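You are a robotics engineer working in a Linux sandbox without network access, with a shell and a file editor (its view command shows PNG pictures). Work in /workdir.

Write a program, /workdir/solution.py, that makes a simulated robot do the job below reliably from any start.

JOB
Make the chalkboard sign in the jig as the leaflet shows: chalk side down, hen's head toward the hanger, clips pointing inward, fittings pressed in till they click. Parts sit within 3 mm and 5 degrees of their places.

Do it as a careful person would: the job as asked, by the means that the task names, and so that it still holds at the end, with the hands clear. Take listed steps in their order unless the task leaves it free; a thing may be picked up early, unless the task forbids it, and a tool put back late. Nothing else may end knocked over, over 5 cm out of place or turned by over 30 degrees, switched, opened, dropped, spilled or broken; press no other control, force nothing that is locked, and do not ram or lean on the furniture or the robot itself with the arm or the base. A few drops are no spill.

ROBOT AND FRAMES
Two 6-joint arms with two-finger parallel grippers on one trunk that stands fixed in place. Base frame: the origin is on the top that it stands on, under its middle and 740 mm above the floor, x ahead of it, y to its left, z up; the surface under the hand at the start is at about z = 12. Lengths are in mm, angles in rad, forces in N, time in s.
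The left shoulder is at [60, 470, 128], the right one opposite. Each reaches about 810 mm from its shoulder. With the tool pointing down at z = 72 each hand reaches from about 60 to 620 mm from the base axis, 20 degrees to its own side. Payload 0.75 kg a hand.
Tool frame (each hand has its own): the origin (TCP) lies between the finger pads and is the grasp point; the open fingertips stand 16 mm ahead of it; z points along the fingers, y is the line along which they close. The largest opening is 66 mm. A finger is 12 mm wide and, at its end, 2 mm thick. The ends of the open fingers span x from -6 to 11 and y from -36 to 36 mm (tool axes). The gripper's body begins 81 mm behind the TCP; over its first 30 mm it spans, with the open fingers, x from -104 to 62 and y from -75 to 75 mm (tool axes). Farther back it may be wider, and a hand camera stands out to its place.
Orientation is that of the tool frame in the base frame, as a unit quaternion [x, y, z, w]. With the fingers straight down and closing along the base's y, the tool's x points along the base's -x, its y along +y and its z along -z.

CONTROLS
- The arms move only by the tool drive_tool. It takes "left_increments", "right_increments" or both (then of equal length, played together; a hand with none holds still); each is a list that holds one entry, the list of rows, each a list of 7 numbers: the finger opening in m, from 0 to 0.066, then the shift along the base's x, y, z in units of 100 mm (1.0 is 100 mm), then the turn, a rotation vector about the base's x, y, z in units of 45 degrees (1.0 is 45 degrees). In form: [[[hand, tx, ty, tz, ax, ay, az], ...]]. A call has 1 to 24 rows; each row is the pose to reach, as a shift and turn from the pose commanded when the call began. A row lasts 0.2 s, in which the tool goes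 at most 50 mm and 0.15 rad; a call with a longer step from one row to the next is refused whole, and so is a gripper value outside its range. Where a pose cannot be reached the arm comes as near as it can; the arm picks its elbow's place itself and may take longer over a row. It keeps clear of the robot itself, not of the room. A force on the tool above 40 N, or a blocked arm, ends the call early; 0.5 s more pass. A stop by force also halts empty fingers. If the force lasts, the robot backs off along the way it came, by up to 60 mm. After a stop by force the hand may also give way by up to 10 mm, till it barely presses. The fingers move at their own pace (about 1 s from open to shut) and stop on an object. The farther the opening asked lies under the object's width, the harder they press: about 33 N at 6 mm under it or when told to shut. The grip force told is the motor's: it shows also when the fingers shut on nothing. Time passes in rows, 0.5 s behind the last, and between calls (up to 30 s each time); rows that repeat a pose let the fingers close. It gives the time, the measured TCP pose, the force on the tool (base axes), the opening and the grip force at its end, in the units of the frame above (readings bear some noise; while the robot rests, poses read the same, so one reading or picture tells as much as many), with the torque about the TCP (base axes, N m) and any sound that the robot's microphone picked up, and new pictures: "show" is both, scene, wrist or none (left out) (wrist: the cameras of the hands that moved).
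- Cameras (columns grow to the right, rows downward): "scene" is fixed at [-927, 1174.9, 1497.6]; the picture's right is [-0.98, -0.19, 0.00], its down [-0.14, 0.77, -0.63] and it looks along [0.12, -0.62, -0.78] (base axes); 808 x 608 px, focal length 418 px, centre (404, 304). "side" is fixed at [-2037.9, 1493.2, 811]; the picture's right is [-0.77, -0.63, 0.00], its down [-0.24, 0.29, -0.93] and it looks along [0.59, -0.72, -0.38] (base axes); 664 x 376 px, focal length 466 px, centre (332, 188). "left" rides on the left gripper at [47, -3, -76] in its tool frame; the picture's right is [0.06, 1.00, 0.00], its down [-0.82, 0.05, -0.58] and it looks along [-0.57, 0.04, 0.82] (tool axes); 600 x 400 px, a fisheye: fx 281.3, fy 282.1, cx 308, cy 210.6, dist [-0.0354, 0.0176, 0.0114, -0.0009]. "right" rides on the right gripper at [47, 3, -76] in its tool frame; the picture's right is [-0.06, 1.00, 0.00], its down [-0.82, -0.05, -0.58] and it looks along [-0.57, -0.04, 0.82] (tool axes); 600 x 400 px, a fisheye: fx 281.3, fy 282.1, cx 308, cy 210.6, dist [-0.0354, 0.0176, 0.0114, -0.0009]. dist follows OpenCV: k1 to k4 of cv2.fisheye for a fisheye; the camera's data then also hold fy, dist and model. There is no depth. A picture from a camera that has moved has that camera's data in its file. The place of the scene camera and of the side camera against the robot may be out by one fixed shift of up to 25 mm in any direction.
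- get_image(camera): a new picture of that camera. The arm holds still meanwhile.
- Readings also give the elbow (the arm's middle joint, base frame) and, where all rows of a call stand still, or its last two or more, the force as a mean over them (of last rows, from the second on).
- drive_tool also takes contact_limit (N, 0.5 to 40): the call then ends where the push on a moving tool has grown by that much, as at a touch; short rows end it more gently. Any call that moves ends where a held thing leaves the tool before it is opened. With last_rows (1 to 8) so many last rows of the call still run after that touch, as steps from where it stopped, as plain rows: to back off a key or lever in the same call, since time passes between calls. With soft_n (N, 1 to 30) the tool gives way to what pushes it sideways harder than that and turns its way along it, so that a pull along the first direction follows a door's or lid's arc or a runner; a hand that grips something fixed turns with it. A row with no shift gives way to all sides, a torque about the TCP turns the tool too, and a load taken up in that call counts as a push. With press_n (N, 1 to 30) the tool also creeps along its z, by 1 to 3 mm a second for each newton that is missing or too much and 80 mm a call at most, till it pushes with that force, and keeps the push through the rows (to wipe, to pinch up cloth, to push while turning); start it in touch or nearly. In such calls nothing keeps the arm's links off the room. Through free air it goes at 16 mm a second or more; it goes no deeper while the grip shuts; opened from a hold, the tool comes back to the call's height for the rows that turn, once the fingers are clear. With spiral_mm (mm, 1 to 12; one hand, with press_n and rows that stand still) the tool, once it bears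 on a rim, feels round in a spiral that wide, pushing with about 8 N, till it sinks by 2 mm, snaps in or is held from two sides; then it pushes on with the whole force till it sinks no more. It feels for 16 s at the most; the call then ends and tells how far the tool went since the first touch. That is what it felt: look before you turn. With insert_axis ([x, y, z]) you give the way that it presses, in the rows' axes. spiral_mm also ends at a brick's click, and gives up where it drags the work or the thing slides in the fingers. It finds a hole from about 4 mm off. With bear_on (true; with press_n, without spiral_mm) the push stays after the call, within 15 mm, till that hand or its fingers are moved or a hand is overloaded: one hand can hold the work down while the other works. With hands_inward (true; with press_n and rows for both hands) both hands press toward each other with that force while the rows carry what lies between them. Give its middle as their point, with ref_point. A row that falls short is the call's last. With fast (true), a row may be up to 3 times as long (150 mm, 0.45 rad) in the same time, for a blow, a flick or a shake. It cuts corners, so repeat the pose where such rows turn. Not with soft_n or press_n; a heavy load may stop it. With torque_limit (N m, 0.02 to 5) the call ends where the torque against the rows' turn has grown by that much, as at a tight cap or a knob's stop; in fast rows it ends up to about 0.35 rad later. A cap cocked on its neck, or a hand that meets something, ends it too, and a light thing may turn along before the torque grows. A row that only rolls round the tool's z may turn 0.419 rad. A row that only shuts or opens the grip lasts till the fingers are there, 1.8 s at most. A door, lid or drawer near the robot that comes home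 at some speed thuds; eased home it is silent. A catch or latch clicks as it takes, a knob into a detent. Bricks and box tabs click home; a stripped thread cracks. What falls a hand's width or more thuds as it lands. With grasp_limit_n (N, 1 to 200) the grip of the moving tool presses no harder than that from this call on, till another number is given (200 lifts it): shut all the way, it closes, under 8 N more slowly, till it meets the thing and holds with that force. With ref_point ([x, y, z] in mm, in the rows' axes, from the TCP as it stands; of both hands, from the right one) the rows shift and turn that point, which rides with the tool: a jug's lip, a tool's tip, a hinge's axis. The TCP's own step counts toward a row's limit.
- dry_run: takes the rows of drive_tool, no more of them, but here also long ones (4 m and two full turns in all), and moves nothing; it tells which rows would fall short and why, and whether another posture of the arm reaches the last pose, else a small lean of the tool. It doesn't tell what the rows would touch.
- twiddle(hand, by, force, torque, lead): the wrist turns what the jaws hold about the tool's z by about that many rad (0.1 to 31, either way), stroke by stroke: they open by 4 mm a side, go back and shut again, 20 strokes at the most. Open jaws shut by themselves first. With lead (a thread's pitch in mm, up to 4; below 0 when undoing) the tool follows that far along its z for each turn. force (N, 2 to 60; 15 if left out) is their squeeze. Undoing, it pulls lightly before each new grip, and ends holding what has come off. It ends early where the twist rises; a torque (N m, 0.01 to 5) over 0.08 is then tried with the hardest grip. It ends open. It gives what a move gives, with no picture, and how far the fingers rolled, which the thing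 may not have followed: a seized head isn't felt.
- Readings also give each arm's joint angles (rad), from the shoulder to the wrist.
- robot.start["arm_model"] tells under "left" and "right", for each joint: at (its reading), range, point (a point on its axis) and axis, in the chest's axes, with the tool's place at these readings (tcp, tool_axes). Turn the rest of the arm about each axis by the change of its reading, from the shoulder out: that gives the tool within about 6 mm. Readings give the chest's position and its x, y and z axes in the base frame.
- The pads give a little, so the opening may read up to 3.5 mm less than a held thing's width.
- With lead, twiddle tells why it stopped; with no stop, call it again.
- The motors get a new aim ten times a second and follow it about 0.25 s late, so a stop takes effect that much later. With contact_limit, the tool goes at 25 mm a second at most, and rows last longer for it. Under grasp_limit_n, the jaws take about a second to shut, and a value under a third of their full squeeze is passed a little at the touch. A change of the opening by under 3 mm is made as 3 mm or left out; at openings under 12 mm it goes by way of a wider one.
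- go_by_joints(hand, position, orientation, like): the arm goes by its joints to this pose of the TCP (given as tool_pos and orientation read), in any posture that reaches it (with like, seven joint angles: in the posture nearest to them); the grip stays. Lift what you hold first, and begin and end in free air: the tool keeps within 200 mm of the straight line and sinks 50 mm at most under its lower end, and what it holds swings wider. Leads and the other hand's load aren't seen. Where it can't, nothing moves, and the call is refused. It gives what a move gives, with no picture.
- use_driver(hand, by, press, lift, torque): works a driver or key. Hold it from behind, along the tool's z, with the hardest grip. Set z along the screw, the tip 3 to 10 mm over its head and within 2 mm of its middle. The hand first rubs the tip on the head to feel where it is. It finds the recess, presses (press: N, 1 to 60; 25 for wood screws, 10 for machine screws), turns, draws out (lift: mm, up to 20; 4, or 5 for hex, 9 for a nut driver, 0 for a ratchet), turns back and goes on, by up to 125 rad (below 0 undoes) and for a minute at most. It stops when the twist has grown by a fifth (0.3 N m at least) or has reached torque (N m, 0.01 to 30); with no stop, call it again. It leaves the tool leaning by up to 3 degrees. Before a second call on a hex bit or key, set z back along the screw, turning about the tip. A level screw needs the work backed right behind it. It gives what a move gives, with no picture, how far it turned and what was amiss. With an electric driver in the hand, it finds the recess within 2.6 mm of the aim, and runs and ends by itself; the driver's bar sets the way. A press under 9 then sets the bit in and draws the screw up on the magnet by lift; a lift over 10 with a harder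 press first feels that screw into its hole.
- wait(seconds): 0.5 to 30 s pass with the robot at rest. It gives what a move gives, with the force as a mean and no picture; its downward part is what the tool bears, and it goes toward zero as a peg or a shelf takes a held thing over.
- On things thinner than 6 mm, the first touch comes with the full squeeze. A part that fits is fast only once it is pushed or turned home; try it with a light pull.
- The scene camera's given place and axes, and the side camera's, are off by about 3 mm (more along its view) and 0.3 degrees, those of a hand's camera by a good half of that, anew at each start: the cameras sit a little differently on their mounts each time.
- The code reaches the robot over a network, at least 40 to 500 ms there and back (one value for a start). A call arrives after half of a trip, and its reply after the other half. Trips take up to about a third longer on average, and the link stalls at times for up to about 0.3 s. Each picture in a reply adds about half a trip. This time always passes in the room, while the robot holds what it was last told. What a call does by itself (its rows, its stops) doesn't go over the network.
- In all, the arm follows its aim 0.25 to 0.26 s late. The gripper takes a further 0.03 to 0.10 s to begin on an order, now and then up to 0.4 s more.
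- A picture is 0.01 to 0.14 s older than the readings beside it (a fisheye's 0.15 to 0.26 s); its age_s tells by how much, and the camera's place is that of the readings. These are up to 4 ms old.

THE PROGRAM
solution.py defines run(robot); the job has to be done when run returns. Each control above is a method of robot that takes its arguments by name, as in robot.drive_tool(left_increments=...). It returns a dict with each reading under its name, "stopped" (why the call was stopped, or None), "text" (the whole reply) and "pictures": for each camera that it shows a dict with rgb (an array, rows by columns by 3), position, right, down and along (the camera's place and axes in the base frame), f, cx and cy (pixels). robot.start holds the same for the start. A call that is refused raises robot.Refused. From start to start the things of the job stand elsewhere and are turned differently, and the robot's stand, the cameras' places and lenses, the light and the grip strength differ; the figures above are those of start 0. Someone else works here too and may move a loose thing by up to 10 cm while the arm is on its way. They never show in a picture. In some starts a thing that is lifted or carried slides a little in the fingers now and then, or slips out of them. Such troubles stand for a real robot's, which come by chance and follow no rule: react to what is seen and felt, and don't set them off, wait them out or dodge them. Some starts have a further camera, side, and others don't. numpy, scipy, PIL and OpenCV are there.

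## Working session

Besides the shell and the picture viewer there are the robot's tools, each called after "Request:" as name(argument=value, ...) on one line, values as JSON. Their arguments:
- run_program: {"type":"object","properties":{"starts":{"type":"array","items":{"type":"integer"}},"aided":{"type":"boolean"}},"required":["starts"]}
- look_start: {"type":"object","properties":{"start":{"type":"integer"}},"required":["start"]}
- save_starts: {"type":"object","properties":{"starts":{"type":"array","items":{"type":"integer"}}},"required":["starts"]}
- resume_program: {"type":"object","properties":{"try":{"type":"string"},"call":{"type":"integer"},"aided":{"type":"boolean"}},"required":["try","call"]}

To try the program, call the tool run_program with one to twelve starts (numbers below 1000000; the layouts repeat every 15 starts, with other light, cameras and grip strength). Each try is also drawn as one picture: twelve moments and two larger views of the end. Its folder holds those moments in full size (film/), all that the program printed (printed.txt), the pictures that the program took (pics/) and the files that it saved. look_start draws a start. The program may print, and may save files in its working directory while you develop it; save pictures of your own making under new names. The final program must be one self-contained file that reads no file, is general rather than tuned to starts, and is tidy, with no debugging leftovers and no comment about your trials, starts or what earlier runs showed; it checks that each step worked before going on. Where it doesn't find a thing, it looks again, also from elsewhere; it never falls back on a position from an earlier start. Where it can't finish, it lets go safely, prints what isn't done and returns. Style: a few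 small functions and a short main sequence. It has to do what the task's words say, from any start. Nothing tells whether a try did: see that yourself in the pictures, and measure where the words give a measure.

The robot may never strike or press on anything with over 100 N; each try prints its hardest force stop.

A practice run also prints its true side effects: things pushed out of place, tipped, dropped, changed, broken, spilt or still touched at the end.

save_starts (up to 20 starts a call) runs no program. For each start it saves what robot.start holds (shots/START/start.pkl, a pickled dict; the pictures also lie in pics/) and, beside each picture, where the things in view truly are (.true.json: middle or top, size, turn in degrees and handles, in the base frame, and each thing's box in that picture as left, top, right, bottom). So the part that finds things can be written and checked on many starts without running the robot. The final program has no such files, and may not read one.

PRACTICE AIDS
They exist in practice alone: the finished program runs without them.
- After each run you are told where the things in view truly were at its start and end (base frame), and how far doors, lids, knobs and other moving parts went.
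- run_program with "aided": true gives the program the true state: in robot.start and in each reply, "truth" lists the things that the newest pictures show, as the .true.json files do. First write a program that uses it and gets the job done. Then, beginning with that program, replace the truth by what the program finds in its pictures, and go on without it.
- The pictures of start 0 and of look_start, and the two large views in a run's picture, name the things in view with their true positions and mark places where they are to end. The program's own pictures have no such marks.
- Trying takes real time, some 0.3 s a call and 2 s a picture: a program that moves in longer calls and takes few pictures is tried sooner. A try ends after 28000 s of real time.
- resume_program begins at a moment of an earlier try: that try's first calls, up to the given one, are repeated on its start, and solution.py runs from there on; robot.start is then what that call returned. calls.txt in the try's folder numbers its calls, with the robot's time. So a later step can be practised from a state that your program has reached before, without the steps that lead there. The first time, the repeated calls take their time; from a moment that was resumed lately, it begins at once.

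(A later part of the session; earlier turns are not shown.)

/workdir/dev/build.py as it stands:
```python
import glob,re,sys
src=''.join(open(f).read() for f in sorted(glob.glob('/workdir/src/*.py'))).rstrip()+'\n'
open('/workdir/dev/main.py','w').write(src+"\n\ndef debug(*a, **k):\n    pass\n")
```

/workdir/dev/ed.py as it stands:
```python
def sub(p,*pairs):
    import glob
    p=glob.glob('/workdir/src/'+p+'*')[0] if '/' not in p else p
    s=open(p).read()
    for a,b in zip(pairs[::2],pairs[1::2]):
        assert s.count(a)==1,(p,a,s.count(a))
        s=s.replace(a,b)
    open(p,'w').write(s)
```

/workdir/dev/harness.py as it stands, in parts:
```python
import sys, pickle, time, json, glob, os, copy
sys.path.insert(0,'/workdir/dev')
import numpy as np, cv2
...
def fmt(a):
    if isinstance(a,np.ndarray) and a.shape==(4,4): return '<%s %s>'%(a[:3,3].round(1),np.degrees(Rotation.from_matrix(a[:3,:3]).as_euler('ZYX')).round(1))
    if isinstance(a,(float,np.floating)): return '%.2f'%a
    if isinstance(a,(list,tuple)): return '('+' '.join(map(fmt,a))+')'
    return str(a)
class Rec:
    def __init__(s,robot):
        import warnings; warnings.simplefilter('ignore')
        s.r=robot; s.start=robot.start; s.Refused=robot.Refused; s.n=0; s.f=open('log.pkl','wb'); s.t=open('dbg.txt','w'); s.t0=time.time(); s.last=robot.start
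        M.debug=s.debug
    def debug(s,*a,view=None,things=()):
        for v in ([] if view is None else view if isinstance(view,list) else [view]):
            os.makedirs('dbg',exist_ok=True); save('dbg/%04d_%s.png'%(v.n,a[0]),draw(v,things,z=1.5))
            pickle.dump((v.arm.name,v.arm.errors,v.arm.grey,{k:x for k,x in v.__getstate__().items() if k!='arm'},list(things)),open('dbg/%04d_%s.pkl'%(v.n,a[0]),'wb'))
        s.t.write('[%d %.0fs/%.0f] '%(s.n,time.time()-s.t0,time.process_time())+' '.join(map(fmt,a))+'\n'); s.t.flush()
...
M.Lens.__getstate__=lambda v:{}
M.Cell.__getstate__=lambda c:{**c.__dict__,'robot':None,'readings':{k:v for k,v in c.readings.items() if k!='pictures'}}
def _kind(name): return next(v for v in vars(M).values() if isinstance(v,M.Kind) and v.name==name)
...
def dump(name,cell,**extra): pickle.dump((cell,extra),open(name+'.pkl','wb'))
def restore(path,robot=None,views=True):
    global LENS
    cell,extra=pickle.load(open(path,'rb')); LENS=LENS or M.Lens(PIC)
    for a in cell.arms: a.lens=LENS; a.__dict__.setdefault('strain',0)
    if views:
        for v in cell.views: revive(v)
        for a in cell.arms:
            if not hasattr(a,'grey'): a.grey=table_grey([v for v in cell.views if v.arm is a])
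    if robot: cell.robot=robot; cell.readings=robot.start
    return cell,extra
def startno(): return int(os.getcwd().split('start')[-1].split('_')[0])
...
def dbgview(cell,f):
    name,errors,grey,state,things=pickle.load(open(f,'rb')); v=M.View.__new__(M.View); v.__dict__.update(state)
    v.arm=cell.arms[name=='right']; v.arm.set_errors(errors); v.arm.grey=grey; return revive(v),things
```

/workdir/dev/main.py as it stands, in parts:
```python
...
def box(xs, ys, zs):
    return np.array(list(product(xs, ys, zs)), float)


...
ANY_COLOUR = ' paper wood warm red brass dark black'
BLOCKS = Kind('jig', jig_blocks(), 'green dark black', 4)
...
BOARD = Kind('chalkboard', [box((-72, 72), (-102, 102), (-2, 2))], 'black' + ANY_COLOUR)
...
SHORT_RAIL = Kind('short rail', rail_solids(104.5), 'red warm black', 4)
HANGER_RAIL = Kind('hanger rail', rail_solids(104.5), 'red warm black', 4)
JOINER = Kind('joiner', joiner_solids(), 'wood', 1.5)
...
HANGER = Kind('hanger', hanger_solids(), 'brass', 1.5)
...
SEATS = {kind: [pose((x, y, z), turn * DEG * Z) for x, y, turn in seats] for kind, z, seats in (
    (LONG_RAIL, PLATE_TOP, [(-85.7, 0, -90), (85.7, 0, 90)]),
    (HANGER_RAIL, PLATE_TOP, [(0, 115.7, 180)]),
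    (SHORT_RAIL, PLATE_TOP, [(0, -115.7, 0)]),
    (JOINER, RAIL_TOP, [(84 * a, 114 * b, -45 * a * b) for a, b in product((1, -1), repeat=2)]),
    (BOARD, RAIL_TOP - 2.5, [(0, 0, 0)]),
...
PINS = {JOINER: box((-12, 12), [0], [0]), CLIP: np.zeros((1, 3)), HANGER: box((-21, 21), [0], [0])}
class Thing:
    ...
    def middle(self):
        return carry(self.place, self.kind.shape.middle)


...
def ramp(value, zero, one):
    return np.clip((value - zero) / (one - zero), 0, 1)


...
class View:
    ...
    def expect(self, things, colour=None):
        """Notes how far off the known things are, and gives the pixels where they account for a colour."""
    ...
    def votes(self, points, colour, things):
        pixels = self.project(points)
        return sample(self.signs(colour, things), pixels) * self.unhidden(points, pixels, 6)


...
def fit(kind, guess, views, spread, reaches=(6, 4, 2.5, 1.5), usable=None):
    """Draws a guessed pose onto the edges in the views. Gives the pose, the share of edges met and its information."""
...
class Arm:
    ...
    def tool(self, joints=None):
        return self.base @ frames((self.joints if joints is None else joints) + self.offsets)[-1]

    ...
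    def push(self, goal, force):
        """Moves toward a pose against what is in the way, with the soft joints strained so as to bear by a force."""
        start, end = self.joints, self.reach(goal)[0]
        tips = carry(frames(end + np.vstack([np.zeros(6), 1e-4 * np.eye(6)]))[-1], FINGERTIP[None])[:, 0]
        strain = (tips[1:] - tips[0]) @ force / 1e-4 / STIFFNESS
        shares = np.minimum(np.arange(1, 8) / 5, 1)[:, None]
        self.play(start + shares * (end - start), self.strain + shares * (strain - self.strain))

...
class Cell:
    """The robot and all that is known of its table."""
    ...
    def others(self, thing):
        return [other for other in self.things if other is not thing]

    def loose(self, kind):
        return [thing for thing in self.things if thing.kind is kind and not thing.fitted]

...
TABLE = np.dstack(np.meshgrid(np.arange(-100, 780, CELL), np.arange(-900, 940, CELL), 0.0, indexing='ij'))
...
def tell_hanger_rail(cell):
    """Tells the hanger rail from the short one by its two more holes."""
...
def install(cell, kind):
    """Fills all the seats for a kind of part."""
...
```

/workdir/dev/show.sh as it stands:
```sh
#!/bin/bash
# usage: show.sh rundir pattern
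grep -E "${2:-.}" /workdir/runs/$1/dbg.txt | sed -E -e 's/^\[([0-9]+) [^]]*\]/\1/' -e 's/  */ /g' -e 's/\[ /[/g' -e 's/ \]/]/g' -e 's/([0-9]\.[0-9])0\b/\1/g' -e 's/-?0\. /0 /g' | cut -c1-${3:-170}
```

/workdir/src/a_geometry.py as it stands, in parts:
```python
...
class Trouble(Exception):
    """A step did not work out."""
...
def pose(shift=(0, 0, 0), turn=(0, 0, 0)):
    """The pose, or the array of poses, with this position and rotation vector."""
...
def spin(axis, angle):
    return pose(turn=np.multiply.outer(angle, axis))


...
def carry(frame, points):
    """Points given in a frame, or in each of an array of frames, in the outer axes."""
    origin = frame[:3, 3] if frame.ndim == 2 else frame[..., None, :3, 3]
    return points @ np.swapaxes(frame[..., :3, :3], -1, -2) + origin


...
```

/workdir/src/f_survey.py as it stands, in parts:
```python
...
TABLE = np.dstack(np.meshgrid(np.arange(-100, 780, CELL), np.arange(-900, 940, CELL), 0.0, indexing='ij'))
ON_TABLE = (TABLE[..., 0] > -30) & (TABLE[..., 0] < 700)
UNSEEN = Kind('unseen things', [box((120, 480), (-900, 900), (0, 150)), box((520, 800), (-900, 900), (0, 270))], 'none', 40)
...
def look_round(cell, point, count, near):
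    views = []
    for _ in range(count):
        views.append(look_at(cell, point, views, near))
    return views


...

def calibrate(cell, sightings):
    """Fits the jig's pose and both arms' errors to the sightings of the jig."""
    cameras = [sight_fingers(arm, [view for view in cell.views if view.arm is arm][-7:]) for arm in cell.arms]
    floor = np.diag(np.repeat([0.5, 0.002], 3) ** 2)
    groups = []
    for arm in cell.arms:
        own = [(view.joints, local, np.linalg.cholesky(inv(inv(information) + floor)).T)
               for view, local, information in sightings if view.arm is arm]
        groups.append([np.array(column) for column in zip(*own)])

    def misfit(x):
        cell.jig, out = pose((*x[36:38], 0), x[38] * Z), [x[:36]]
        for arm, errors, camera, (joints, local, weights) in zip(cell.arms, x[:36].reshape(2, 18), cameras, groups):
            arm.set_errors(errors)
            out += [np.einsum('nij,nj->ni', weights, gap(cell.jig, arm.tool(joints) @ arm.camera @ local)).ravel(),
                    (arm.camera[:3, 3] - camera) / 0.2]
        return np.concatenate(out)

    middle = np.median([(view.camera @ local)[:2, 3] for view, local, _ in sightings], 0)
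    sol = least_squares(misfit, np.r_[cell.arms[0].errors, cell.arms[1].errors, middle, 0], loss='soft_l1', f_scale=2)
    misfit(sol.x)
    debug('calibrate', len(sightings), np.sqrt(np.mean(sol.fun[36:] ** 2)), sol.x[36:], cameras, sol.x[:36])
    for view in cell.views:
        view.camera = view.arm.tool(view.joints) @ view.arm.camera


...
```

```bash
cd /workdir && python3 - <<'EOF'
import sys; sys.path.insert(0,'/workdir/dev')
from ed import sub
sub('f_','def calibrate(cell, sightings):','def calibrate(cell):',
'''    cameras = [sight_fingers''','''    sightings = list(filter(None, map(sight_jig, cell.views)))
    if {view.arm for view, _, _ in sightings} != set(cell.arms):
        raise Trouble('the jig is not in sight')
    cameras = [sight_fingers''',
"ON_TABLE = (TABLE[..., 0] > -30) & (TABLE[..., 0] < 700)","ON_TABLE = (abs(TABLE[..., 0] - 350) < 390) & (np.hypot(TABLE[..., 0] - 60, abs(TABLE[..., 1]) - 470) > 125)")
sub('dev/harness.py',"    def debug(s,*a,view=None,things=()):\n","    def debug(s,*a,view=None,things=()):\n        if isinstance(a[0],str) and a[0]=='CHECKPOINT': dump('n%d'%s.n,a[1]); a=a[:1]\n",
"M.Cell.__getstate__=lambda c:{**c.__dict__,'robot':None,","M.Cell.__getstate__=lambda c:{**c.__dict__,'robot':None,'views':c.views if getattr(c,'keep',0) else [],",
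"def __init__(s,robot):","def __init__(s,robot,n=0):","s.n=0;","s.n=n;",
"a.__dict__.setdefault('strain',0)","[a.__dict__.setdefault(k,0) for k in ('strain','errand')]")
EOF
python3 dev/build.py && python3 -c "
import sys; sys.path.insert(0,'dev'); import harness" && cat > solution.py <<'EOF'
import sys; sys.path.insert(0,'/workdir/dev')
from harness import *
def run(robot):
    r=Rec(robot,75); cell,_=restore('/workdir/runs/008_start%d/f.pkl'%startno(),r,views=False); cell.views=[]
    board=cell.loose(BOARD)[0]
    views=look_round(cell,carry(board.place,np.array([30,0,90.])),3,160)
    M.debug('back',view=views,things=[board])
    cell.loose(HANGER_RAIL)[0].kind=SHORT_RAIL
    tell_hanger_rail(cell)
    for kind in list(SEATS)[:4]:
        install(cell,kind)
EOF
echo ok
```

```text
ok
```

Request:
resume_program(try="008_start1", call=75)

```text
start 1: the program crashed; ended at 219 s after 30 calls; force stops 0; side effects: none; picture: runs/027_start1/film.png
truly, at the start (base frame, mm): long rail middle [172.0, 251.0, 11.0], turned 88.0 degrees; short rail middle [257.0, 324.0, 11.0], turned -102.0 degrees; long rail middle [401.0, 362.0, 11.0], turned -92.0 degrees; hanger rail middle [481.0, 297.0, 11.0], turned 94.0 degrees; hen chalkboard middle [475.0, -285.0, 78.0], turned -90.0 degrees; bow tie joiner middle [429.0, -226.0, 11.0], turned -67.0 degrees; bow tie joiner middle [433.0, -449.0, 11.0], turned 129.0 degrees; bow tie joiner middle [184.0, -20.0, 11.0], turned -64.0 degrees; bow tie joiner middle [599.0, -338.0, 11.0], turned -136.0 degrees; retaining clip middle [276.0, -463.0, 7.0], turned -176.0 degrees; retaining clip middle [108.0, -235.0, 7.0], turned 66.0 degrees; retaining clip middle [631.0, -239.0, 7.0], turned -141.0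 degrees; retaining clip middle [109.0, -174.0, 7.0], turned 100.0 degrees; picture hanger middle [420.0, -304.0, 13.0], turned -16.0 degrees; orange pumpkin slat middle [305.0, -513.0, 78.0], turned 0.0 degrees; cream pumpkin slat middle [305.0, -554.0, 78.0], turned 0.0 degrees
truly, at the end (base frame, mm): long rail middle [172.0, 251.0, 11.0], turned 88.0 degrees; short rail middle [257.0, 324.0, 11.0], turned -102.0 degrees; long rail middle [401.0, 362.0, 11.0], turned -92.0 degrees; hanger rail middle [481.0, 297.0, 11.0], turned 94.0 degrees; hen chalkboard middle [475.0, -285.0, 78.0], turned -90.0 degrees; bow tie joiner middle [429.0, -226.0, 11.0], turned -67.0 degrees; bow tie joiner middle [433.0, -449.0, 11.0], turned 129.0 degrees; bow tie joiner middle [184.0, -20.0, 11.0], turned -64.0 degrees; bow tie joiner middle [599.0, -338.0, 11.0], turned -136.0 degrees; retaining clip middle [276.0, -463.0, 7.0], turned -176.0 degrees; retaining clip middle [108.0, -235.0, 7.0], turned 66.0 degrees; retaining clip middle [631.0, -239.0, 7.0], turned -141.0 degrees; retaining clip middle [109.0, -174.0, 7.0], turned 100.0 degrees; picture hanger middle [420.0, -304.0, 13.0], turned -16.0 degrees; orange pumpkin slat middle [305.0, -513.0, 78.0], turned 0.0 degrees; cream pumpkin slat middle [305.0, -554.0, 78.0], turned 0.0 degrees
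Traceback (most recent call last):
  File "solution.py", line 11, in run
    install(cell,kind)
    ~~~~~~~^^^^^^^^^^^
  File "/workdir/dev/main.py", line 1477, in install
    next((arm.errand for arm in cell.arms if arm.load), partial(advance, cell, kind))()
    ~~~~~~~~~~~~~~~~~~~~~~~~~~~~~~~~~~~~~~~~~~~~~~~~~~~~~~~~~~~~~~~~~~~~~~~~~~~~~~~~~^^
  File "/workdir/dev/main.py", line 1468, in advance
    take(cell, arm, thing, grip, skew)
    ~~~~^^^^^^^^^^^^^^^^^^^^^^^^^^^^^^
  File "/workdir/dev/main.py", line 1185, in take
    arm.settle(pose(back) @ goal, back, 1.5)
    ~~~~~~~~~~^^^^^^^^^^^^^^^^^^^^^^^^^^^^^^
  File "/workdir/dev/main.py", line 547, in settle
    debug(' settle', _, -error / np.repeat([1, DEG], 3), self.read('contact_force'))
                     ^
NameError: name '_' is not defined
```

```bash
cd /workdir && sed -i "s/debug(' settle', _,/debug(' settle', attempt,/" src/e_arm.py && python3 dev/build.py && dev/show.sh 027_start1; ls runs/027_start1/dbg; python3 -m pyflakes dev/main.py; cat dev/mont.py; rm -f v/a.png; python3 dev/mont.py v/a.png runs/027_start1/dbg/*back.png runs/027_start1/dbg/*take.png -c 2 -s 0.7 -r 0
```

```text
83 back
89 examine short rail <[479.8 300.9 -1.9] [94.3 0 0.2]> 0.85 [1.09 1.09 -1.9 0.01 0.18 -0.13]
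95 examine short rail <[256.3 325. -1.5] [-101.6 0.2 0.6]> 0.82 [0.35 0.2 -1.53 0.07 -0.65 0.02]
97 hanger holes 1.19 0.02
101 examine long rail <[399.2 364.1 -1.4] [-91.5 -0.2 -0.2]> 0.89 [0.74 0.82 -1.43 -0.18 0.2 -0.03]
101 misfit 360.97 13.43
101 plan long rail 1.7 1.6 0 2 0 37.8 0.0 lean (0.0 0.0) [0 0 0.] <[264.7 31.6 12.] [-89.6 0 0.]>
104 take [-0.05 -1.37 0.21 -0.04 -0.03 -0.1] 0.68
0079_back.pkl
0079_back.png
0081_back.pkl
0081_back.png
0083_back.pkl
0083_back.png
0087_examine.pkl
0087_examine.png
0089_examine.pkl
0089_examine.png
0093_examine.pkl
0093_examine.png
0095_examine.pkl
0095_examine.png
0099_examine.pkl
0099_examine.png
0101_examine.pkl
0101_examine.png
0104_take.pkl
0104_take.png
import sys
from PIL import Image, ImageDraw
def mont(files,out,cols=3,scale=1.0,rot=180,crop=None):
    ims=[]
    for f in files:
        im=Image.open(f).convert('RGB')
        if crop: im=im.crop(crop)
        im=im.rotate(rot); im=im.resize((int(im.width*scale),int(im.height*scale)),Image.BICUBIC)
        ImageDraw.Draw(im).text((3,3),f.split('/')[-1],fill=(255,255,0)); ims.append(im)
    w,h=ims[0].size; rows=(len(ims)+cols-1)//cols
    M=Image.new('RGB',(w*cols,h*rows))
    for i,im in enumerate(ims): M.paste(im,((i%cols)*w,(i//cols)*h))
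    M.save(out)
if __name__=='__main__':
    import argparse
    p=argparse.ArgumentParser(); p.add_argument('f',nargs='+'); p.add_argument('-o',default='v/a.png'); p.add_argument('-c',type=int,default=3); p.add_argument('-s',type=float,default=1); p.add_argument('-r',type=int,default=180); p.add_argument('-k',default=None)
    a=p.parse_args(); mont(a.f,a.o,a.c,a.s,a.r,tuple(map(int,a.k.split(','))) if a.k else None)
python3.13: No module named pyflakes
Traceback (most recent call last):
  File "/workdir/dev/mont.py", line 17, in <module>
    a=p.parse_args(); mont(a.f,a.o,a.c,a.s,a.r,tuple(map(int,a.k.split(','))) if a.k else None)
                      ~~~~^^^^^^^^^^^^^^^^^^^^^^^^^^^^^^^^^^^^^^^^^^^^^^^^^^^^^^^^^^^^^^^^^^^^^
  File "/workdir/dev/mont.py", line 6, in mont
    im=Image.open(f).convert('RGB')
       ~~~~~~~~~~^^^
FileNotFoundError: [Errno 2] No such file or directory: 'v/a.png'
```

```bash
cd /workdir && cat >> dev/build.py <<'EOF'
import dis,builtins,types
sys.path.insert(0,'/workdir/dev')
import main
def walk(c):
    for i in dis.get_instructions(c):
        if i.opname=='LOAD_GLOBAL' and not hasattr(main,i.argval) and not hasattr(builtins,i.argval): sys.exit('UNDEFINED %s in %s'%(i.argval,c.co_name))
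    for k in c.co_consts:
        if isinstance(k,types.CodeType): walk(k)
walk(compile(src,'main','exec'))
open('/workdir/dev/final.py','w').write(''.join(l for l in src.splitlines(True) if not l.lstrip().startswith('debug(')))
EOF
python3 dev/build.py; rm -f v/a.png; python3 dev/mont.py runs/027_start1/dbg/*back.png runs/027_start1/dbg/*take.png -c 2 -s 0.7 -r 0
```

```text
(no output)
```

View /workdir/v/a.png

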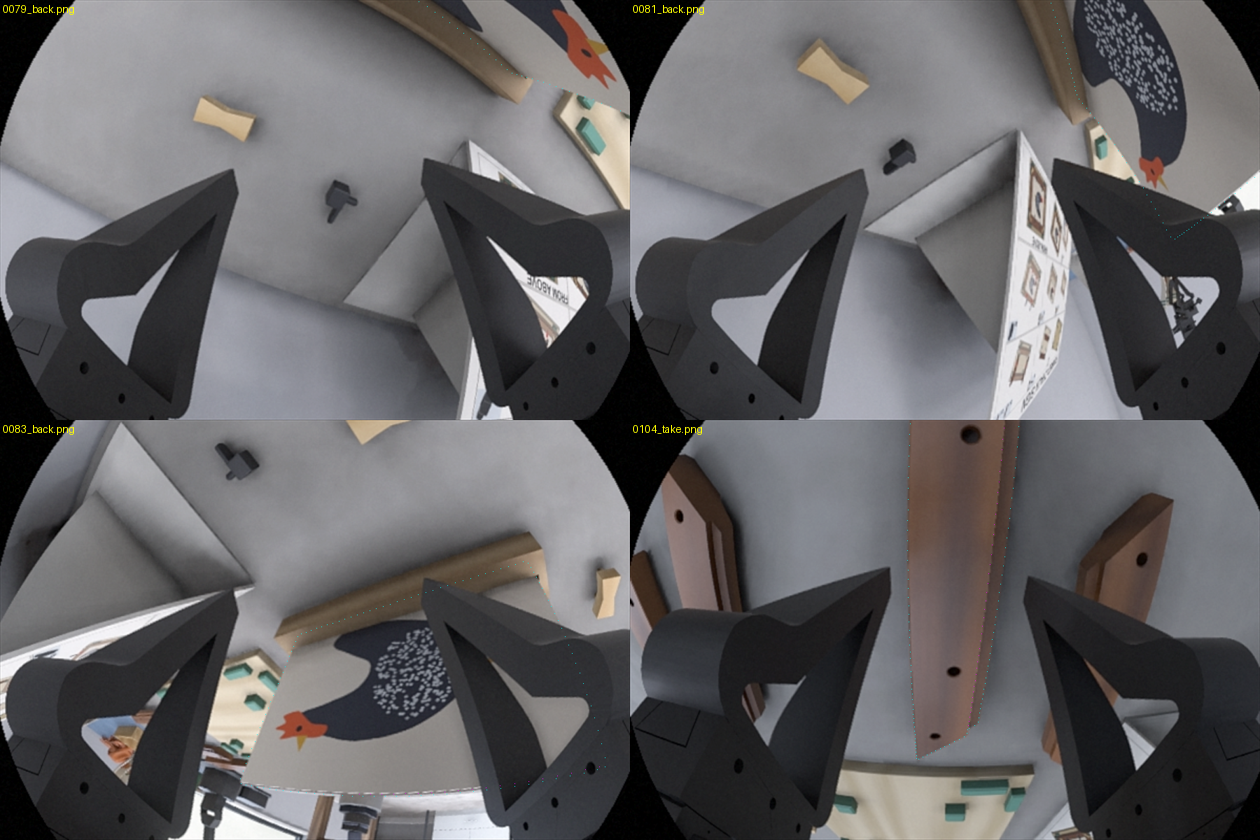

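```bash
cd /workdir && python3 - <<'EOF'
import sys; sys.path.insert(0,'/workdir/dev')
from ed import sub
sub('b_',"(-2, 2))], 'black' + ANY_COLOUR)","(-2, 2))], 'plain' + ANY_COLOUR)")
sub('d_',"""'warm': warm,
""","""'warm': warm,
            'plain': ramp(redness, 0.25, 0.12), 'scarlet': ramp(redness, 0.55, 0.75),
""")
sub('j_','''def tell_hanger_rail(cell):''','''def find_hen(cell):
    """Finds the hen's red head on the chalkboard: that side is to lie up, and the hanger goes to that end of the jig."""
    board = cell.loose(BOARD)[0]
    for _ in range(2):
        face = carry(board.place, box(range(-64, 65, 4), range(-92, 93, 4), [2]))[None]
        for view in look_round(cell, carry(board.place, 90 * Z) - 30 * Z, 3, 160):
            head = face[view.votes(face, 'scarlet', cell.things) > 0.5]
            debug('hen', len(head), head.mean(0))
            if len(head) > 10 and carry(inv(board.place), view.camera[:3, 3])[2] > 0:
                cell.jig = cell.jig @ spin(Z, np.pi * (head[:, 1].mean() < board.middle[1]))
                return
        board.place = board.place @ spin(Y, np.pi)
    raise Trouble('the hen is not in sight')


def tell_hanger_rail(cell):''',
'''    seats = [cell.jig @ seat @ spin(Z, turn) for seat in SEATS[kind] for turn in (0, np.pi)[:len(PINS.get(kind, [0]))]]
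''','''    turns = (0, np.pi) if kind in (JOINER, HANGER, BOARD) else [0]
    seats = [cell.jig @ seat @ spin(Z, turn) for seat in SEATS[kind] for turn in turns]
''',
"        tell_hanger_rail(cell)\n","        find_hen(cell)\n        tell_hanger_rail(cell)\n")
EOF
python3 dev/build.py && cat > solution.py <<'EOF'
import sys; sys.path.insert(0,'/workdir/dev')
from harness import *
def run(robot):
    r=Rec(robot,75); cell,_=restore('/workdir/runs/008_start%d/f.pkl'%startno(),r,views=False); cell.views=[]
    find_hen(cell)
    for kind in list(SEATS)[:4]:
        install(cell,kind)
EOF
echo ok
```

```text
ok
```

Request:
resume_program(try="008_start1", call=75)

```text
start 1: the program ran to its end; ended at 786 s after 255 calls; force stops 0; side effects: none; picture: runs/028_start1/film.png
truly, at the start (base frame, mm): long rail middle [172.0, 251.0, 11.0], turned 88.0 degrees; short rail middle [257.0, 324.0, 11.0], turned -102.0 degrees; long rail middle [401.0, 362.0, 11.0], turned -92.0 degrees; hanger rail middle [481.0, 297.0, 11.0], turned 94.0 degrees; hen chalkboard middle [475.0, -285.0, 78.0], turned -90.0 degrees; bow tie joiner middle [429.0, -226.0, 11.0], turned -67.0 degrees; bow tie joiner middle [433.0, -449.0, 11.0], turned 129.0 degrees; bow tie joiner middle [184.0, -20.0, 11.0], turned -64.0 degrees; bow tie joiner middle [599.0, -338.0, 11.0], turned -136.0 degrees; retaining clip middle [276.0, -463.0, 7.0], turned -176.0 degrees; retaining clip middle [108.0, -235.0, 7.0], turned 66.0 degrees; retaining clip middle [631.0, -239.0, 7.0], turned -141.0 degrees; retaining clip middle [109.0, -174.0, 7.0], turned 100.0 degrees; picture hanger middle [420.0, -304.0, 13.0], turned -16.0 degrees; orange pumpkin slat middle [305.0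, -513.0, 78.0], turned 0.0 degrees; cream pumpkin slat middle [305.0, -554.0, 78.0], turned 0.0 degrees
truly, at the end (base frame, mm): long rail middle [436.0, 29.0, 23.0], turned 90.0 degrees; short rail middle [349.0, -87.0, 23.0], turned 0.0 degrees; long rail middle [264.0, 30.0, 23.0], turned -90.0 degrees; hanger rail middle [349.0, 146.0, 23.0], turned 180.0 degrees; hen chalkboard middle [475.0, -285.0, 78.0], turned -90.0 degrees; bow tie joiner middle [265.0, 144.0, 35.0], turned 0.0 degrees; bow tie joiner middle [434.0, 143.0, 35.0], turned -90.0 degrees; bow tie joiner middle [433.0, -85.0, 35.0], turned -1.0 degrees; bow tie joiner middle [266.0, -84.0, 35.0], turned 88.0 degrees; retaining clip middle [276.0, -463.0, 7.0], turned -176.0 degrees; retaining clip middle [108.0, -235.0, 7.0], turned 66.0 degrees; retaining clip middle [631.0, -239.0, 7.0], turned -141.0 degrees; retaining clip middle [109.0, -174.0, 7.0], turned 100.0 degrees; picture hanger middle [420.0, -304.0, 13.0], turned -16.0 degrees; orange pumpkin slat middle [305.0, -513.0, 78.0], turned 0.0 degrees; cream pumpkin slat middle [305.0, -554.0, 78.0], turned 0.0 degrees
short rail: there is no way to grip the short rail
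```

```bash
cd /workdir; tail -1 runs/028_start1/dbg.txt; dev/show.sh 028_start1 'hen|misfit|plan|laid|TROUBLE|NOTE|holes|fed|drawn|press|gripped|CHECK' 150
```

```text
[330 789s/75] CHECKPOINT
83 hen 6 [479.01 -211.25 96.67]
83 hen 22 [479.07 -217.98 105.64]
89 misfit 360.72 12.53
89 plan long rail 1.7 1.6 0 2 0 37.8 0.0 lean (0.0 0.0) [0 0 0.] <[264.7 31.6 12.] [-89.6 0 0.]>
94 gripped 37.8 37.6 27.2 [0.01 0.39 1.16 -0.07 0.08 -0.44]
95 CHECKPOINT
102 laid [-0.12 0.15 -0.55 -0.04 -0.39 0.01] (0.4 -0.3 8.8)
105 CHECKPOINT
110 misfit 1.08 0.39
110 CHECKPOINT
114 misfit 348.29 13.45
114 plan long rail 1.77 1.6 0 1 0 37.8 0.0 lean (15.0 15.0) [0 0 0.] <[436.1 33. 12.] [90.4 0 0.]>
119 gripped 37.8 37.6 27.8 [0.69 -0.58 -0.43 -0.09 -0.06 0.26]
120 CHECKPOINT
126 laid [0.21 -0.42 -0.98 -0.26 0 -0.1] (2.8 -1.9 6.8)
129 CHECKPOINT
134 misfit 1.29 1.02
134 CHECKPOINT
138 misfit 343.12 12.69
138 plan hanger rail 1.7 1.6 0 1 0 37.8 0.0 lean (0.0 0.0) [0 0 0.] <[349.5 148. 12.] [-179.6 0 0.]>
146 gripped 37.8 37.4 27.8 [0.65 -1.11 1.27 0.05 0.01 -0.08]
147 CHECKPOINT
155 laid [-0.51 -0.82 -0.7 -0.03 0.12 0.03] (0.5 -0.1 8.0)
158 CHECKPOINT
163 misfit 1.4 0.01
163 CHECKPOINT
167 misfit 535.16 13.17
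167 plan short rail 2.63 1.6 0 1 0 37.8 0.0 lean (35.11 35.0) [0 0 0.] <[351.3 -83.4 12.] [0.4 0 0.]>
175 gripped 37.8 37.4 27.7 [0.69 -0.23 -0.72 0.03 -0.16 -0.06]
176 CHECKPOINT
186 laid [-0.66 -0.28 -0.78 -1.59 -0.67 -0.12] (4.8 -16.5 6.3)
189 CHECKPOINT
194 misfit 3.94 5.02
194 TROUBLE there is no way to grip the short rail
194 CHECKPOINT
200 misfit 0.56 1.18
200 CHECKPOINT
204 misfit 163.81 24.27
204 plan joiner 3.07 2.04 4 8 1 13 0.69 lean (30.0 30.0) [0 0 0.] <[265.5 145.6 34.] [45.4 0 0.]>
212 gripped 13 12.2 27.5 [-0.23 -0.97 -0.77 0.5 -0.41 0.3]
213 CHECKPOINT
215 holes [-0.75 1.] [-1.25 0.5] [0.77 0.95] pitch 23.29
219 fed -0.38 [0 0 0.] [0.82 -0.25 3.62 0.49 0.35 -0.17] (0.9 1.8 4.0)
220 press 8 [0.04 -0.07 0.06 0.33 0.32 -0.46] (-0.5 -1.4 11.1) 12.2
221 NOTE heard: snap
221 press 18 [-0.16 -0.22 -1.29 0.6 0.33 -0.52] (4.2 13.5 23.2) 12.2
224 CHECKPOINT
229 misfit 109.14 24.08
229 plan joiner 2.25 1.5 3 6 1 38 0.19 lean (0.0 0.0) [0 0 0.] <[435.3 -81. 34.] [-134.6 0 0.]>
234 gripped 38 37.0 28.3 [0.09 0.25 1.11 0.16 0 -0.14]
235 CHECKPOINT
237 holes [1. 0.5] [0 0.25] [1.12 1.29] pitch 24.89
242 drawn [-2.61 -2.91 -6.16 0.34 0.24 0.13] [-0.72 -0.7 0.] (20.1 20.9 -1.3)
246 holes [-2. -1.] [-1.75 -0.25] [1.2 1.32] pitch 23.29
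251 fed 0.18 [0 0 0.] [-0.27 0.38 4.18 0.35 -0.37 0.09] (1.6 2.2 6.3)
252 press 8 [-1.33 -0.12 -1.28 0.48 -0.67 -0.57] (7.9 8.8 14.6) 37.0
253 NOTE heard: snap
253 press 18 [-1.33 0.3 -2.33 0.86 -0.94 -0.73] (5.1 6.5 23.6) 37.0
256 CHECKPOINT
262 misfit 432.69 24.26
262 plan joiner 2.65 1.52 2 4 1 13 0.49 lean (10.0 10.0) [0 0 0.] <[267.3 -82.4 34.] [-44.6 0 0.]>
268 gripped 13 12.2 27.9 [-0.18 0.64 1.07 -0.34 -0.01 0.08]
269 CHECKPOINT
273 holes [0 1.5] [-0.75 1.] [1.13 1.1] pitch 23.83
277 fed -0.4 [0 0 0.] [0.27 -0.44 3.6 0.29 -0.25 0.01] (0.3 3.0 2.8)
278 press 8 [-0.4 0.43 0.21 0.4 -0.29 -1.79] (0.8 4.1 14.2) 12.1
279 NOTE heard: snap
279 press 18 [0.22 0.5 -0.97 0.67 -0.28 -1.89] (3.0 5.8 24.6) 12.1
282 CHECKPOINT
288 misfit 606.02 24.75
288 plan joiner 4.39 1.8 3 2 1 38 0.0 lean (0.0 0.0) [0 0 0.] <[152. 0 10.] [30 0 0.]>
295 gripped 38 37.0 27.8 [0.35 0.43 -0.48 0.08 0.15 0.16]
296 CHECKPOINT
304 CHECKPOINT
309 misfit 339.61 24.94
309 plan joiner 2.39 1.5 0 2 0 38 0.39 lean (0.0 0.0) [0 0 0.] <[433.5 146.9 34.] [-44.6 0 0.]>
317 gripped 38 37.0 28.0 [0.1 -0.19 0.98 -0.36 -0.11 -0.16]
318 CHECKPOINT
320 holes [-0.5 -1.] [0 -1.25] [0.87 0.93] pitch 24.53
325 fed -1.08 [0 0 0.] [0.03 0.23 2.92 0.33 0.39 0.01] (-0.9 0.8 3.5)
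326 press 8 [-0.59 -0.87 -0.1 0.12 0.29 0.48] (2.6 -2.2 13.7) 37.0
327 NOTE heard: snap
327 press 18 [-0.4 -1.09 -1.64 -0.24 -0.01 0.58] (8.8 -7.4 23.6) 37.0
330 CHECKPOINT
```

```bash
cd /workdir && dev/show.sh 028_start1 '^\[(17[6-9]|18.|19.|200) ' 190; rm -f v/a.png; python3 dev/mont.py runs/028_start1/dbg/019*examine.png runs/028_start1/dbg/0200*examine.png -c 2 -s 0.7 -r 0
```

```text
176 CHECKPOINT
180 hold [-0.28 -0.08 0.34 -0.15 0.14 -0.1] 0.66 slid [-0.32 -0.01 0.53 -0.35 -0.2 -0.22] 0.73
181 settle 0 [-2.33 0.83 -9.01 1.1 0.5 -0.11] (7.8 -25.2 -2.3)
182 settle 1 [0.59 0.14 -0.19 0.08 -0.26 0.19] (6.7 -24.5 -1.7)
183 settle 0 [-0.2 0 0.47 -0.38 -0.02 0.13] (6.7 -22.6 -2.7)
184 lower [351.44 -82.87 5.97] (1.8 -6.3 1.0)
185 lower [350.81 -83.4 2.88] (0.8 -4.2 1.4)
186 laid [-0.66 -0.28 -0.78 -1.59 -0.67 -0.12] (4.8 -16.5 6.3)
189 CHECKPOINT
194 examine short rail <[351.7 -87. 10.3] [0.3 0 -9.5]> 0.74 [1.07 -3.32 -1.02 -7.62 0.9 0.]
194 misfit 3.94 5.02
194 TROUBLE there is no way to grip the short rail
194 CHECKPOINT
200 examine short rail <[351.6 -83.4 11.8] [0.4 -0.5 -1.2]> 0.6 [-0.14 3.66 1.47 8.31 -0.44 0.15]
200 misfit 0.56 1.18
200 CHECKPOINT
```

View /workdir/v/a.png

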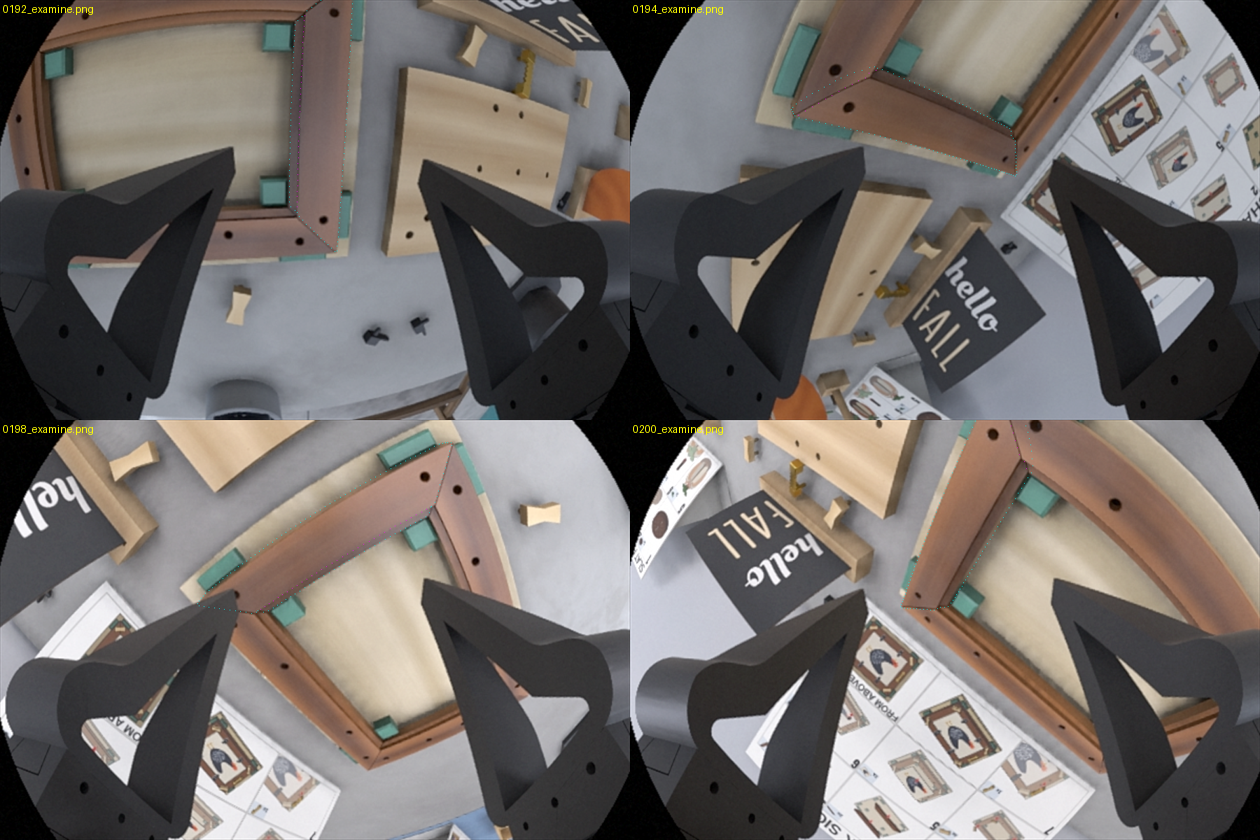

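```bash
cd /workdir && python3 - <<'EOF'
import sys; sys.path.insert(0,'/workdir/dev')
from ed import sub
sub('i_',"views, np.repeat([8, 0.08], 3), (9, 6, 4, 2.5, 2))","views, (8, 8, 4, 0.005, 0.005, 0.1), (9, 6, 4, 2.5, 2))")
sub('j_',"arm.push(pose(3 * along) @ arm.tool(), 3 * along - Z)","arm.push(pose(2 * along) @ arm.tool(), 2 * along - Z)")
EOF
python3 dev/build.py && cat > dev/stub.sh <<'EOF'
#!/bin/bash
# usage: stub.sh rundir call 'body'
cat > /workdir/solution.py <<EOT
import sys; sys.path.insert(0,'/workdir/dev')
from harness import *
def run(robot):
    r=Rec(robot,$2); cell,_=restore('/workdir/runs/$1/n$2.pkl',r,views=False)
    $3
EOT
EOF
chmod +x dev/stub.sh; dev/stub.sh 028_start1 330 'advance(cell,BOARD); M.debug("CHECKPOINT",cell); cell.arms[1].errand(); M.debug("CHECKPOINT",cell); advance(cell,BOARD); M.debug("CHECKPOINT",cell)'; cat solution.py
```

```text
import sys; sys.path.insert(0,'/workdir/dev')
from harness import *
def run(robot):
    r=Rec(robot,330); cell,_=restore('/workdir/runs/028_start1/n330.pkl',r,views=False)
    advance(cell,BOARD); M.debug("CHECKPOINT",cell); cell.arms[1].errand(); M.debug("CHECKPOINT",cell); advance(cell,BOARD); M.debug("CHECKPOINT",cell)
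```

Request:
resume_program(try="028_start1", call=330)

```text
start 1: the program ran to its end; ended at 869 s after 34 calls; force stops 0; side effects: none; picture: runs/029_start1/film.png
truly, at the start (base frame, mm): long rail middle [172.0, 251.0, 11.0], turned 88.0 degrees; short rail middle [257.0, 324.0, 11.0], turned -102.0 degrees; long rail middle [401.0, 362.0, 11.0], turned -92.0 degrees; hanger rail middle [481.0, 297.0, 11.0], turned 94.0 degrees; hen chalkboard middle [475.0, -285.0, 78.0], turned -90.0 degrees; bow tie joiner middle [429.0, -226.0, 11.0], turned -67.0 degrees; bow tie joiner middle [433.0, -449.0, 11.0], turned 129.0 degrees; bow tie joiner middle [184.0, -20.0, 11.0], turned -64.0 degrees; bow tie joiner middle [599.0, -338.0, 11.0], turned -136.0 degrees; retaining clip middle [276.0, -463.0, 7.0], turned -176.0 degrees; retaining clip middle [108.0, -235.0, 7.0], turned 66.0 degrees; retaining clip middle [631.0, -239.0, 7.0], turned -141.0 degrees; retaining clip middle [109.0, -174.0, 7.0], turned 100.0 degrees; picture hanger middle [420.0, -304.0, 13.0], turned -16.0 degrees; orange pumpkin slat middle [305.0, -513.0, 78.0], turned 0.0 degrees; cream pumpkin slat middle [305.0, -554.0, 78.0], turned 0.0 degrees
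truly, at the end (base frame, mm): long rail middle [436.0, 30.0, 23.0], turned 90.0 degrees; short rail middle [349.0, -86.0, 23.0], turned 0.0 degrees; long rail middle [264.0, 30.0, 23.0], turned -90.0 degrees; hanger rail middle [349.0, 146.0, 23.0], turned 180.0 degrees; hen chalkboard middle [352.0, 31.0, 34.0], turned -90.0 degrees; bow tie joiner middle [265.0, 144.0, 35.0], turned 0.0 degrees; bow tie joiner middle [434.0, 144.0, 35.0], turned -90.0 degrees; bow tie joiner middle [433.0, -84.0, 35.0], turned -1.0 degrees; bow tie joiner middle [266.0, -84.0, 35.0], turned 88.0 degrees; retaining clip middle [276.0, -463.0, 7.0], turned -176.0 degrees; retaining clip middle [108.0, -235.0, 7.0], turned 66.0 degrees; retaining clip middle [631.0, -239.0, 7.0], turned -141.0 degrees; retaining clip middle [109.0, -174.0, 7.0], turned 100.0 degrees; picture hanger middle [420.0, -304.0, 13.0], turned -16.0 degrees; leaflet middle [634.0, 30.0, 133.0], turned -90.0 degrees; gift crate middle [210.0, 765.0, 23.0], turned -90.0 degrees
```

```bash
cd /workdir; dev/show.sh 029_start1 . 190
```

```text
335 examine chalkboard <[478.1 -280.3 77.5] [-93.2 89.9 -93.3]> 0.72 [0.49 1. -0.47 -0.1 0.01 -0.39]
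335 misfit 371.85 120.03
335 plan chalkboard 2.17 1.8 0 1 1 4 0.47 lean (70.0 74.05) [0 0 0.] <[350.4 31.8 61.3] [0.4 0 -17.]>
338 take [-0.98 -1.81 -0.02 0.05 -0.08 0.82] 0.64
339 settle 0 [-0.22 -0.53 0.24 0.3 0.04 0.] (9.8 -2.9 -2.4)
340 settle 0 [-0.03 0.65 -0.15 -0.23 0.21 -0.1] (8.9 -2.6 -4.5)
341 gripped 4 3.4 28.3 [0.33 -0.74 0.26 0.13 0.12 0.04]
342 CHECKPOINT
348 examine chalkboard <[347.3 27.2 93.3] [1.2 0.4 -18.6]> 0.63 [-1.08 -3.5 -1.79 -0.42 0.35 0.12]
350 settle 0 [2.09 -0.5 0.31 0.21 0.05 -0.28] (0.4 1.5 3.0)
351 settle 1 [-1.24 1.03 -0.78 0.22 -0.11 0.47] (1.2 1.9 3.0)
352 settle 2 [0.16 -0.02 0 0.04 0.08 -0.28] (0.8 1.2 3.6)
353 lower [351.72 31.1 2.91] (1.6 1.4 4.2)
354 lower [352. 30.8 0.09] (0.0 -0.1 4.3)
355 board in [2.9 4.01 -1.95 0.35 -0.35 -0.49] (-4.2 -11.5 2.1)
357 board down (-4.8 -5.7 1.6)
359 CHECKPOINT
364 examine chalkboard <[352.9 33.8 33.9] [0.3 -0.5 -0.1]> 0.84 [2.56 1.55 2.37 -0.08 -0.47 -0.11]
364 misfit 3.24 2.37
364 CHECKPOINT
```

```bash
cd /workdir && cat > dev/t29.py <<'EOF'
from harness import *
cell,_=restore('runs/029_start1/n359.pkl'); b=cell.loose(BOARD)[0]
V=[dbgview(cell,f)[0] for f in sorted(glob.glob('runs/029_start1/dbg/036*_examine.pkl'))]
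for v in V: v.expect(cell.others(b))
for t in (0.005,0.05):
    p,s,_=fit(BOARD,b.place,V,(8,8,4,t,t,.1),(9,6,4,2.5,2)); print(fmt(p),s,misfit(Thing(BOARD,p),b.place))
for v in V:
    p,s,_=fit(BLOCKS,cell.jig,[v],(8,8,4,.05,.05,.1)); print(fmt(p),s)
EOF
python3 dev/t29.py; rm -f v/a.png; python3 dev/mont.py runs/029_start1/dbg/0338*.png runs/029_start1/dbg/034*examine.png runs/029_start1/dbg/036*examine.png -c 2 -s 0.7 -r 0
```

```text
<[352.9  33.8  33.9] [ 0.3 -0.5 -0.1]> 0.8380153735522503 (np.float64(3.2498251261684765), np.float64(3.09780383018364))
<[352.8  33.9  33.1] [ 0.3 -1.4 -0.1]> 0.9065583907419442 (np.float64(3.197247973082581), np.float64(3.596994972714757))
<[351.1  32.5  -0.1] [ 0.4  0.3 -0. ]> 0.23434094930153507
<[350.6  32.6  -0.2] [ 0.5  0.  -0.2]> 0.23394408590057203
```

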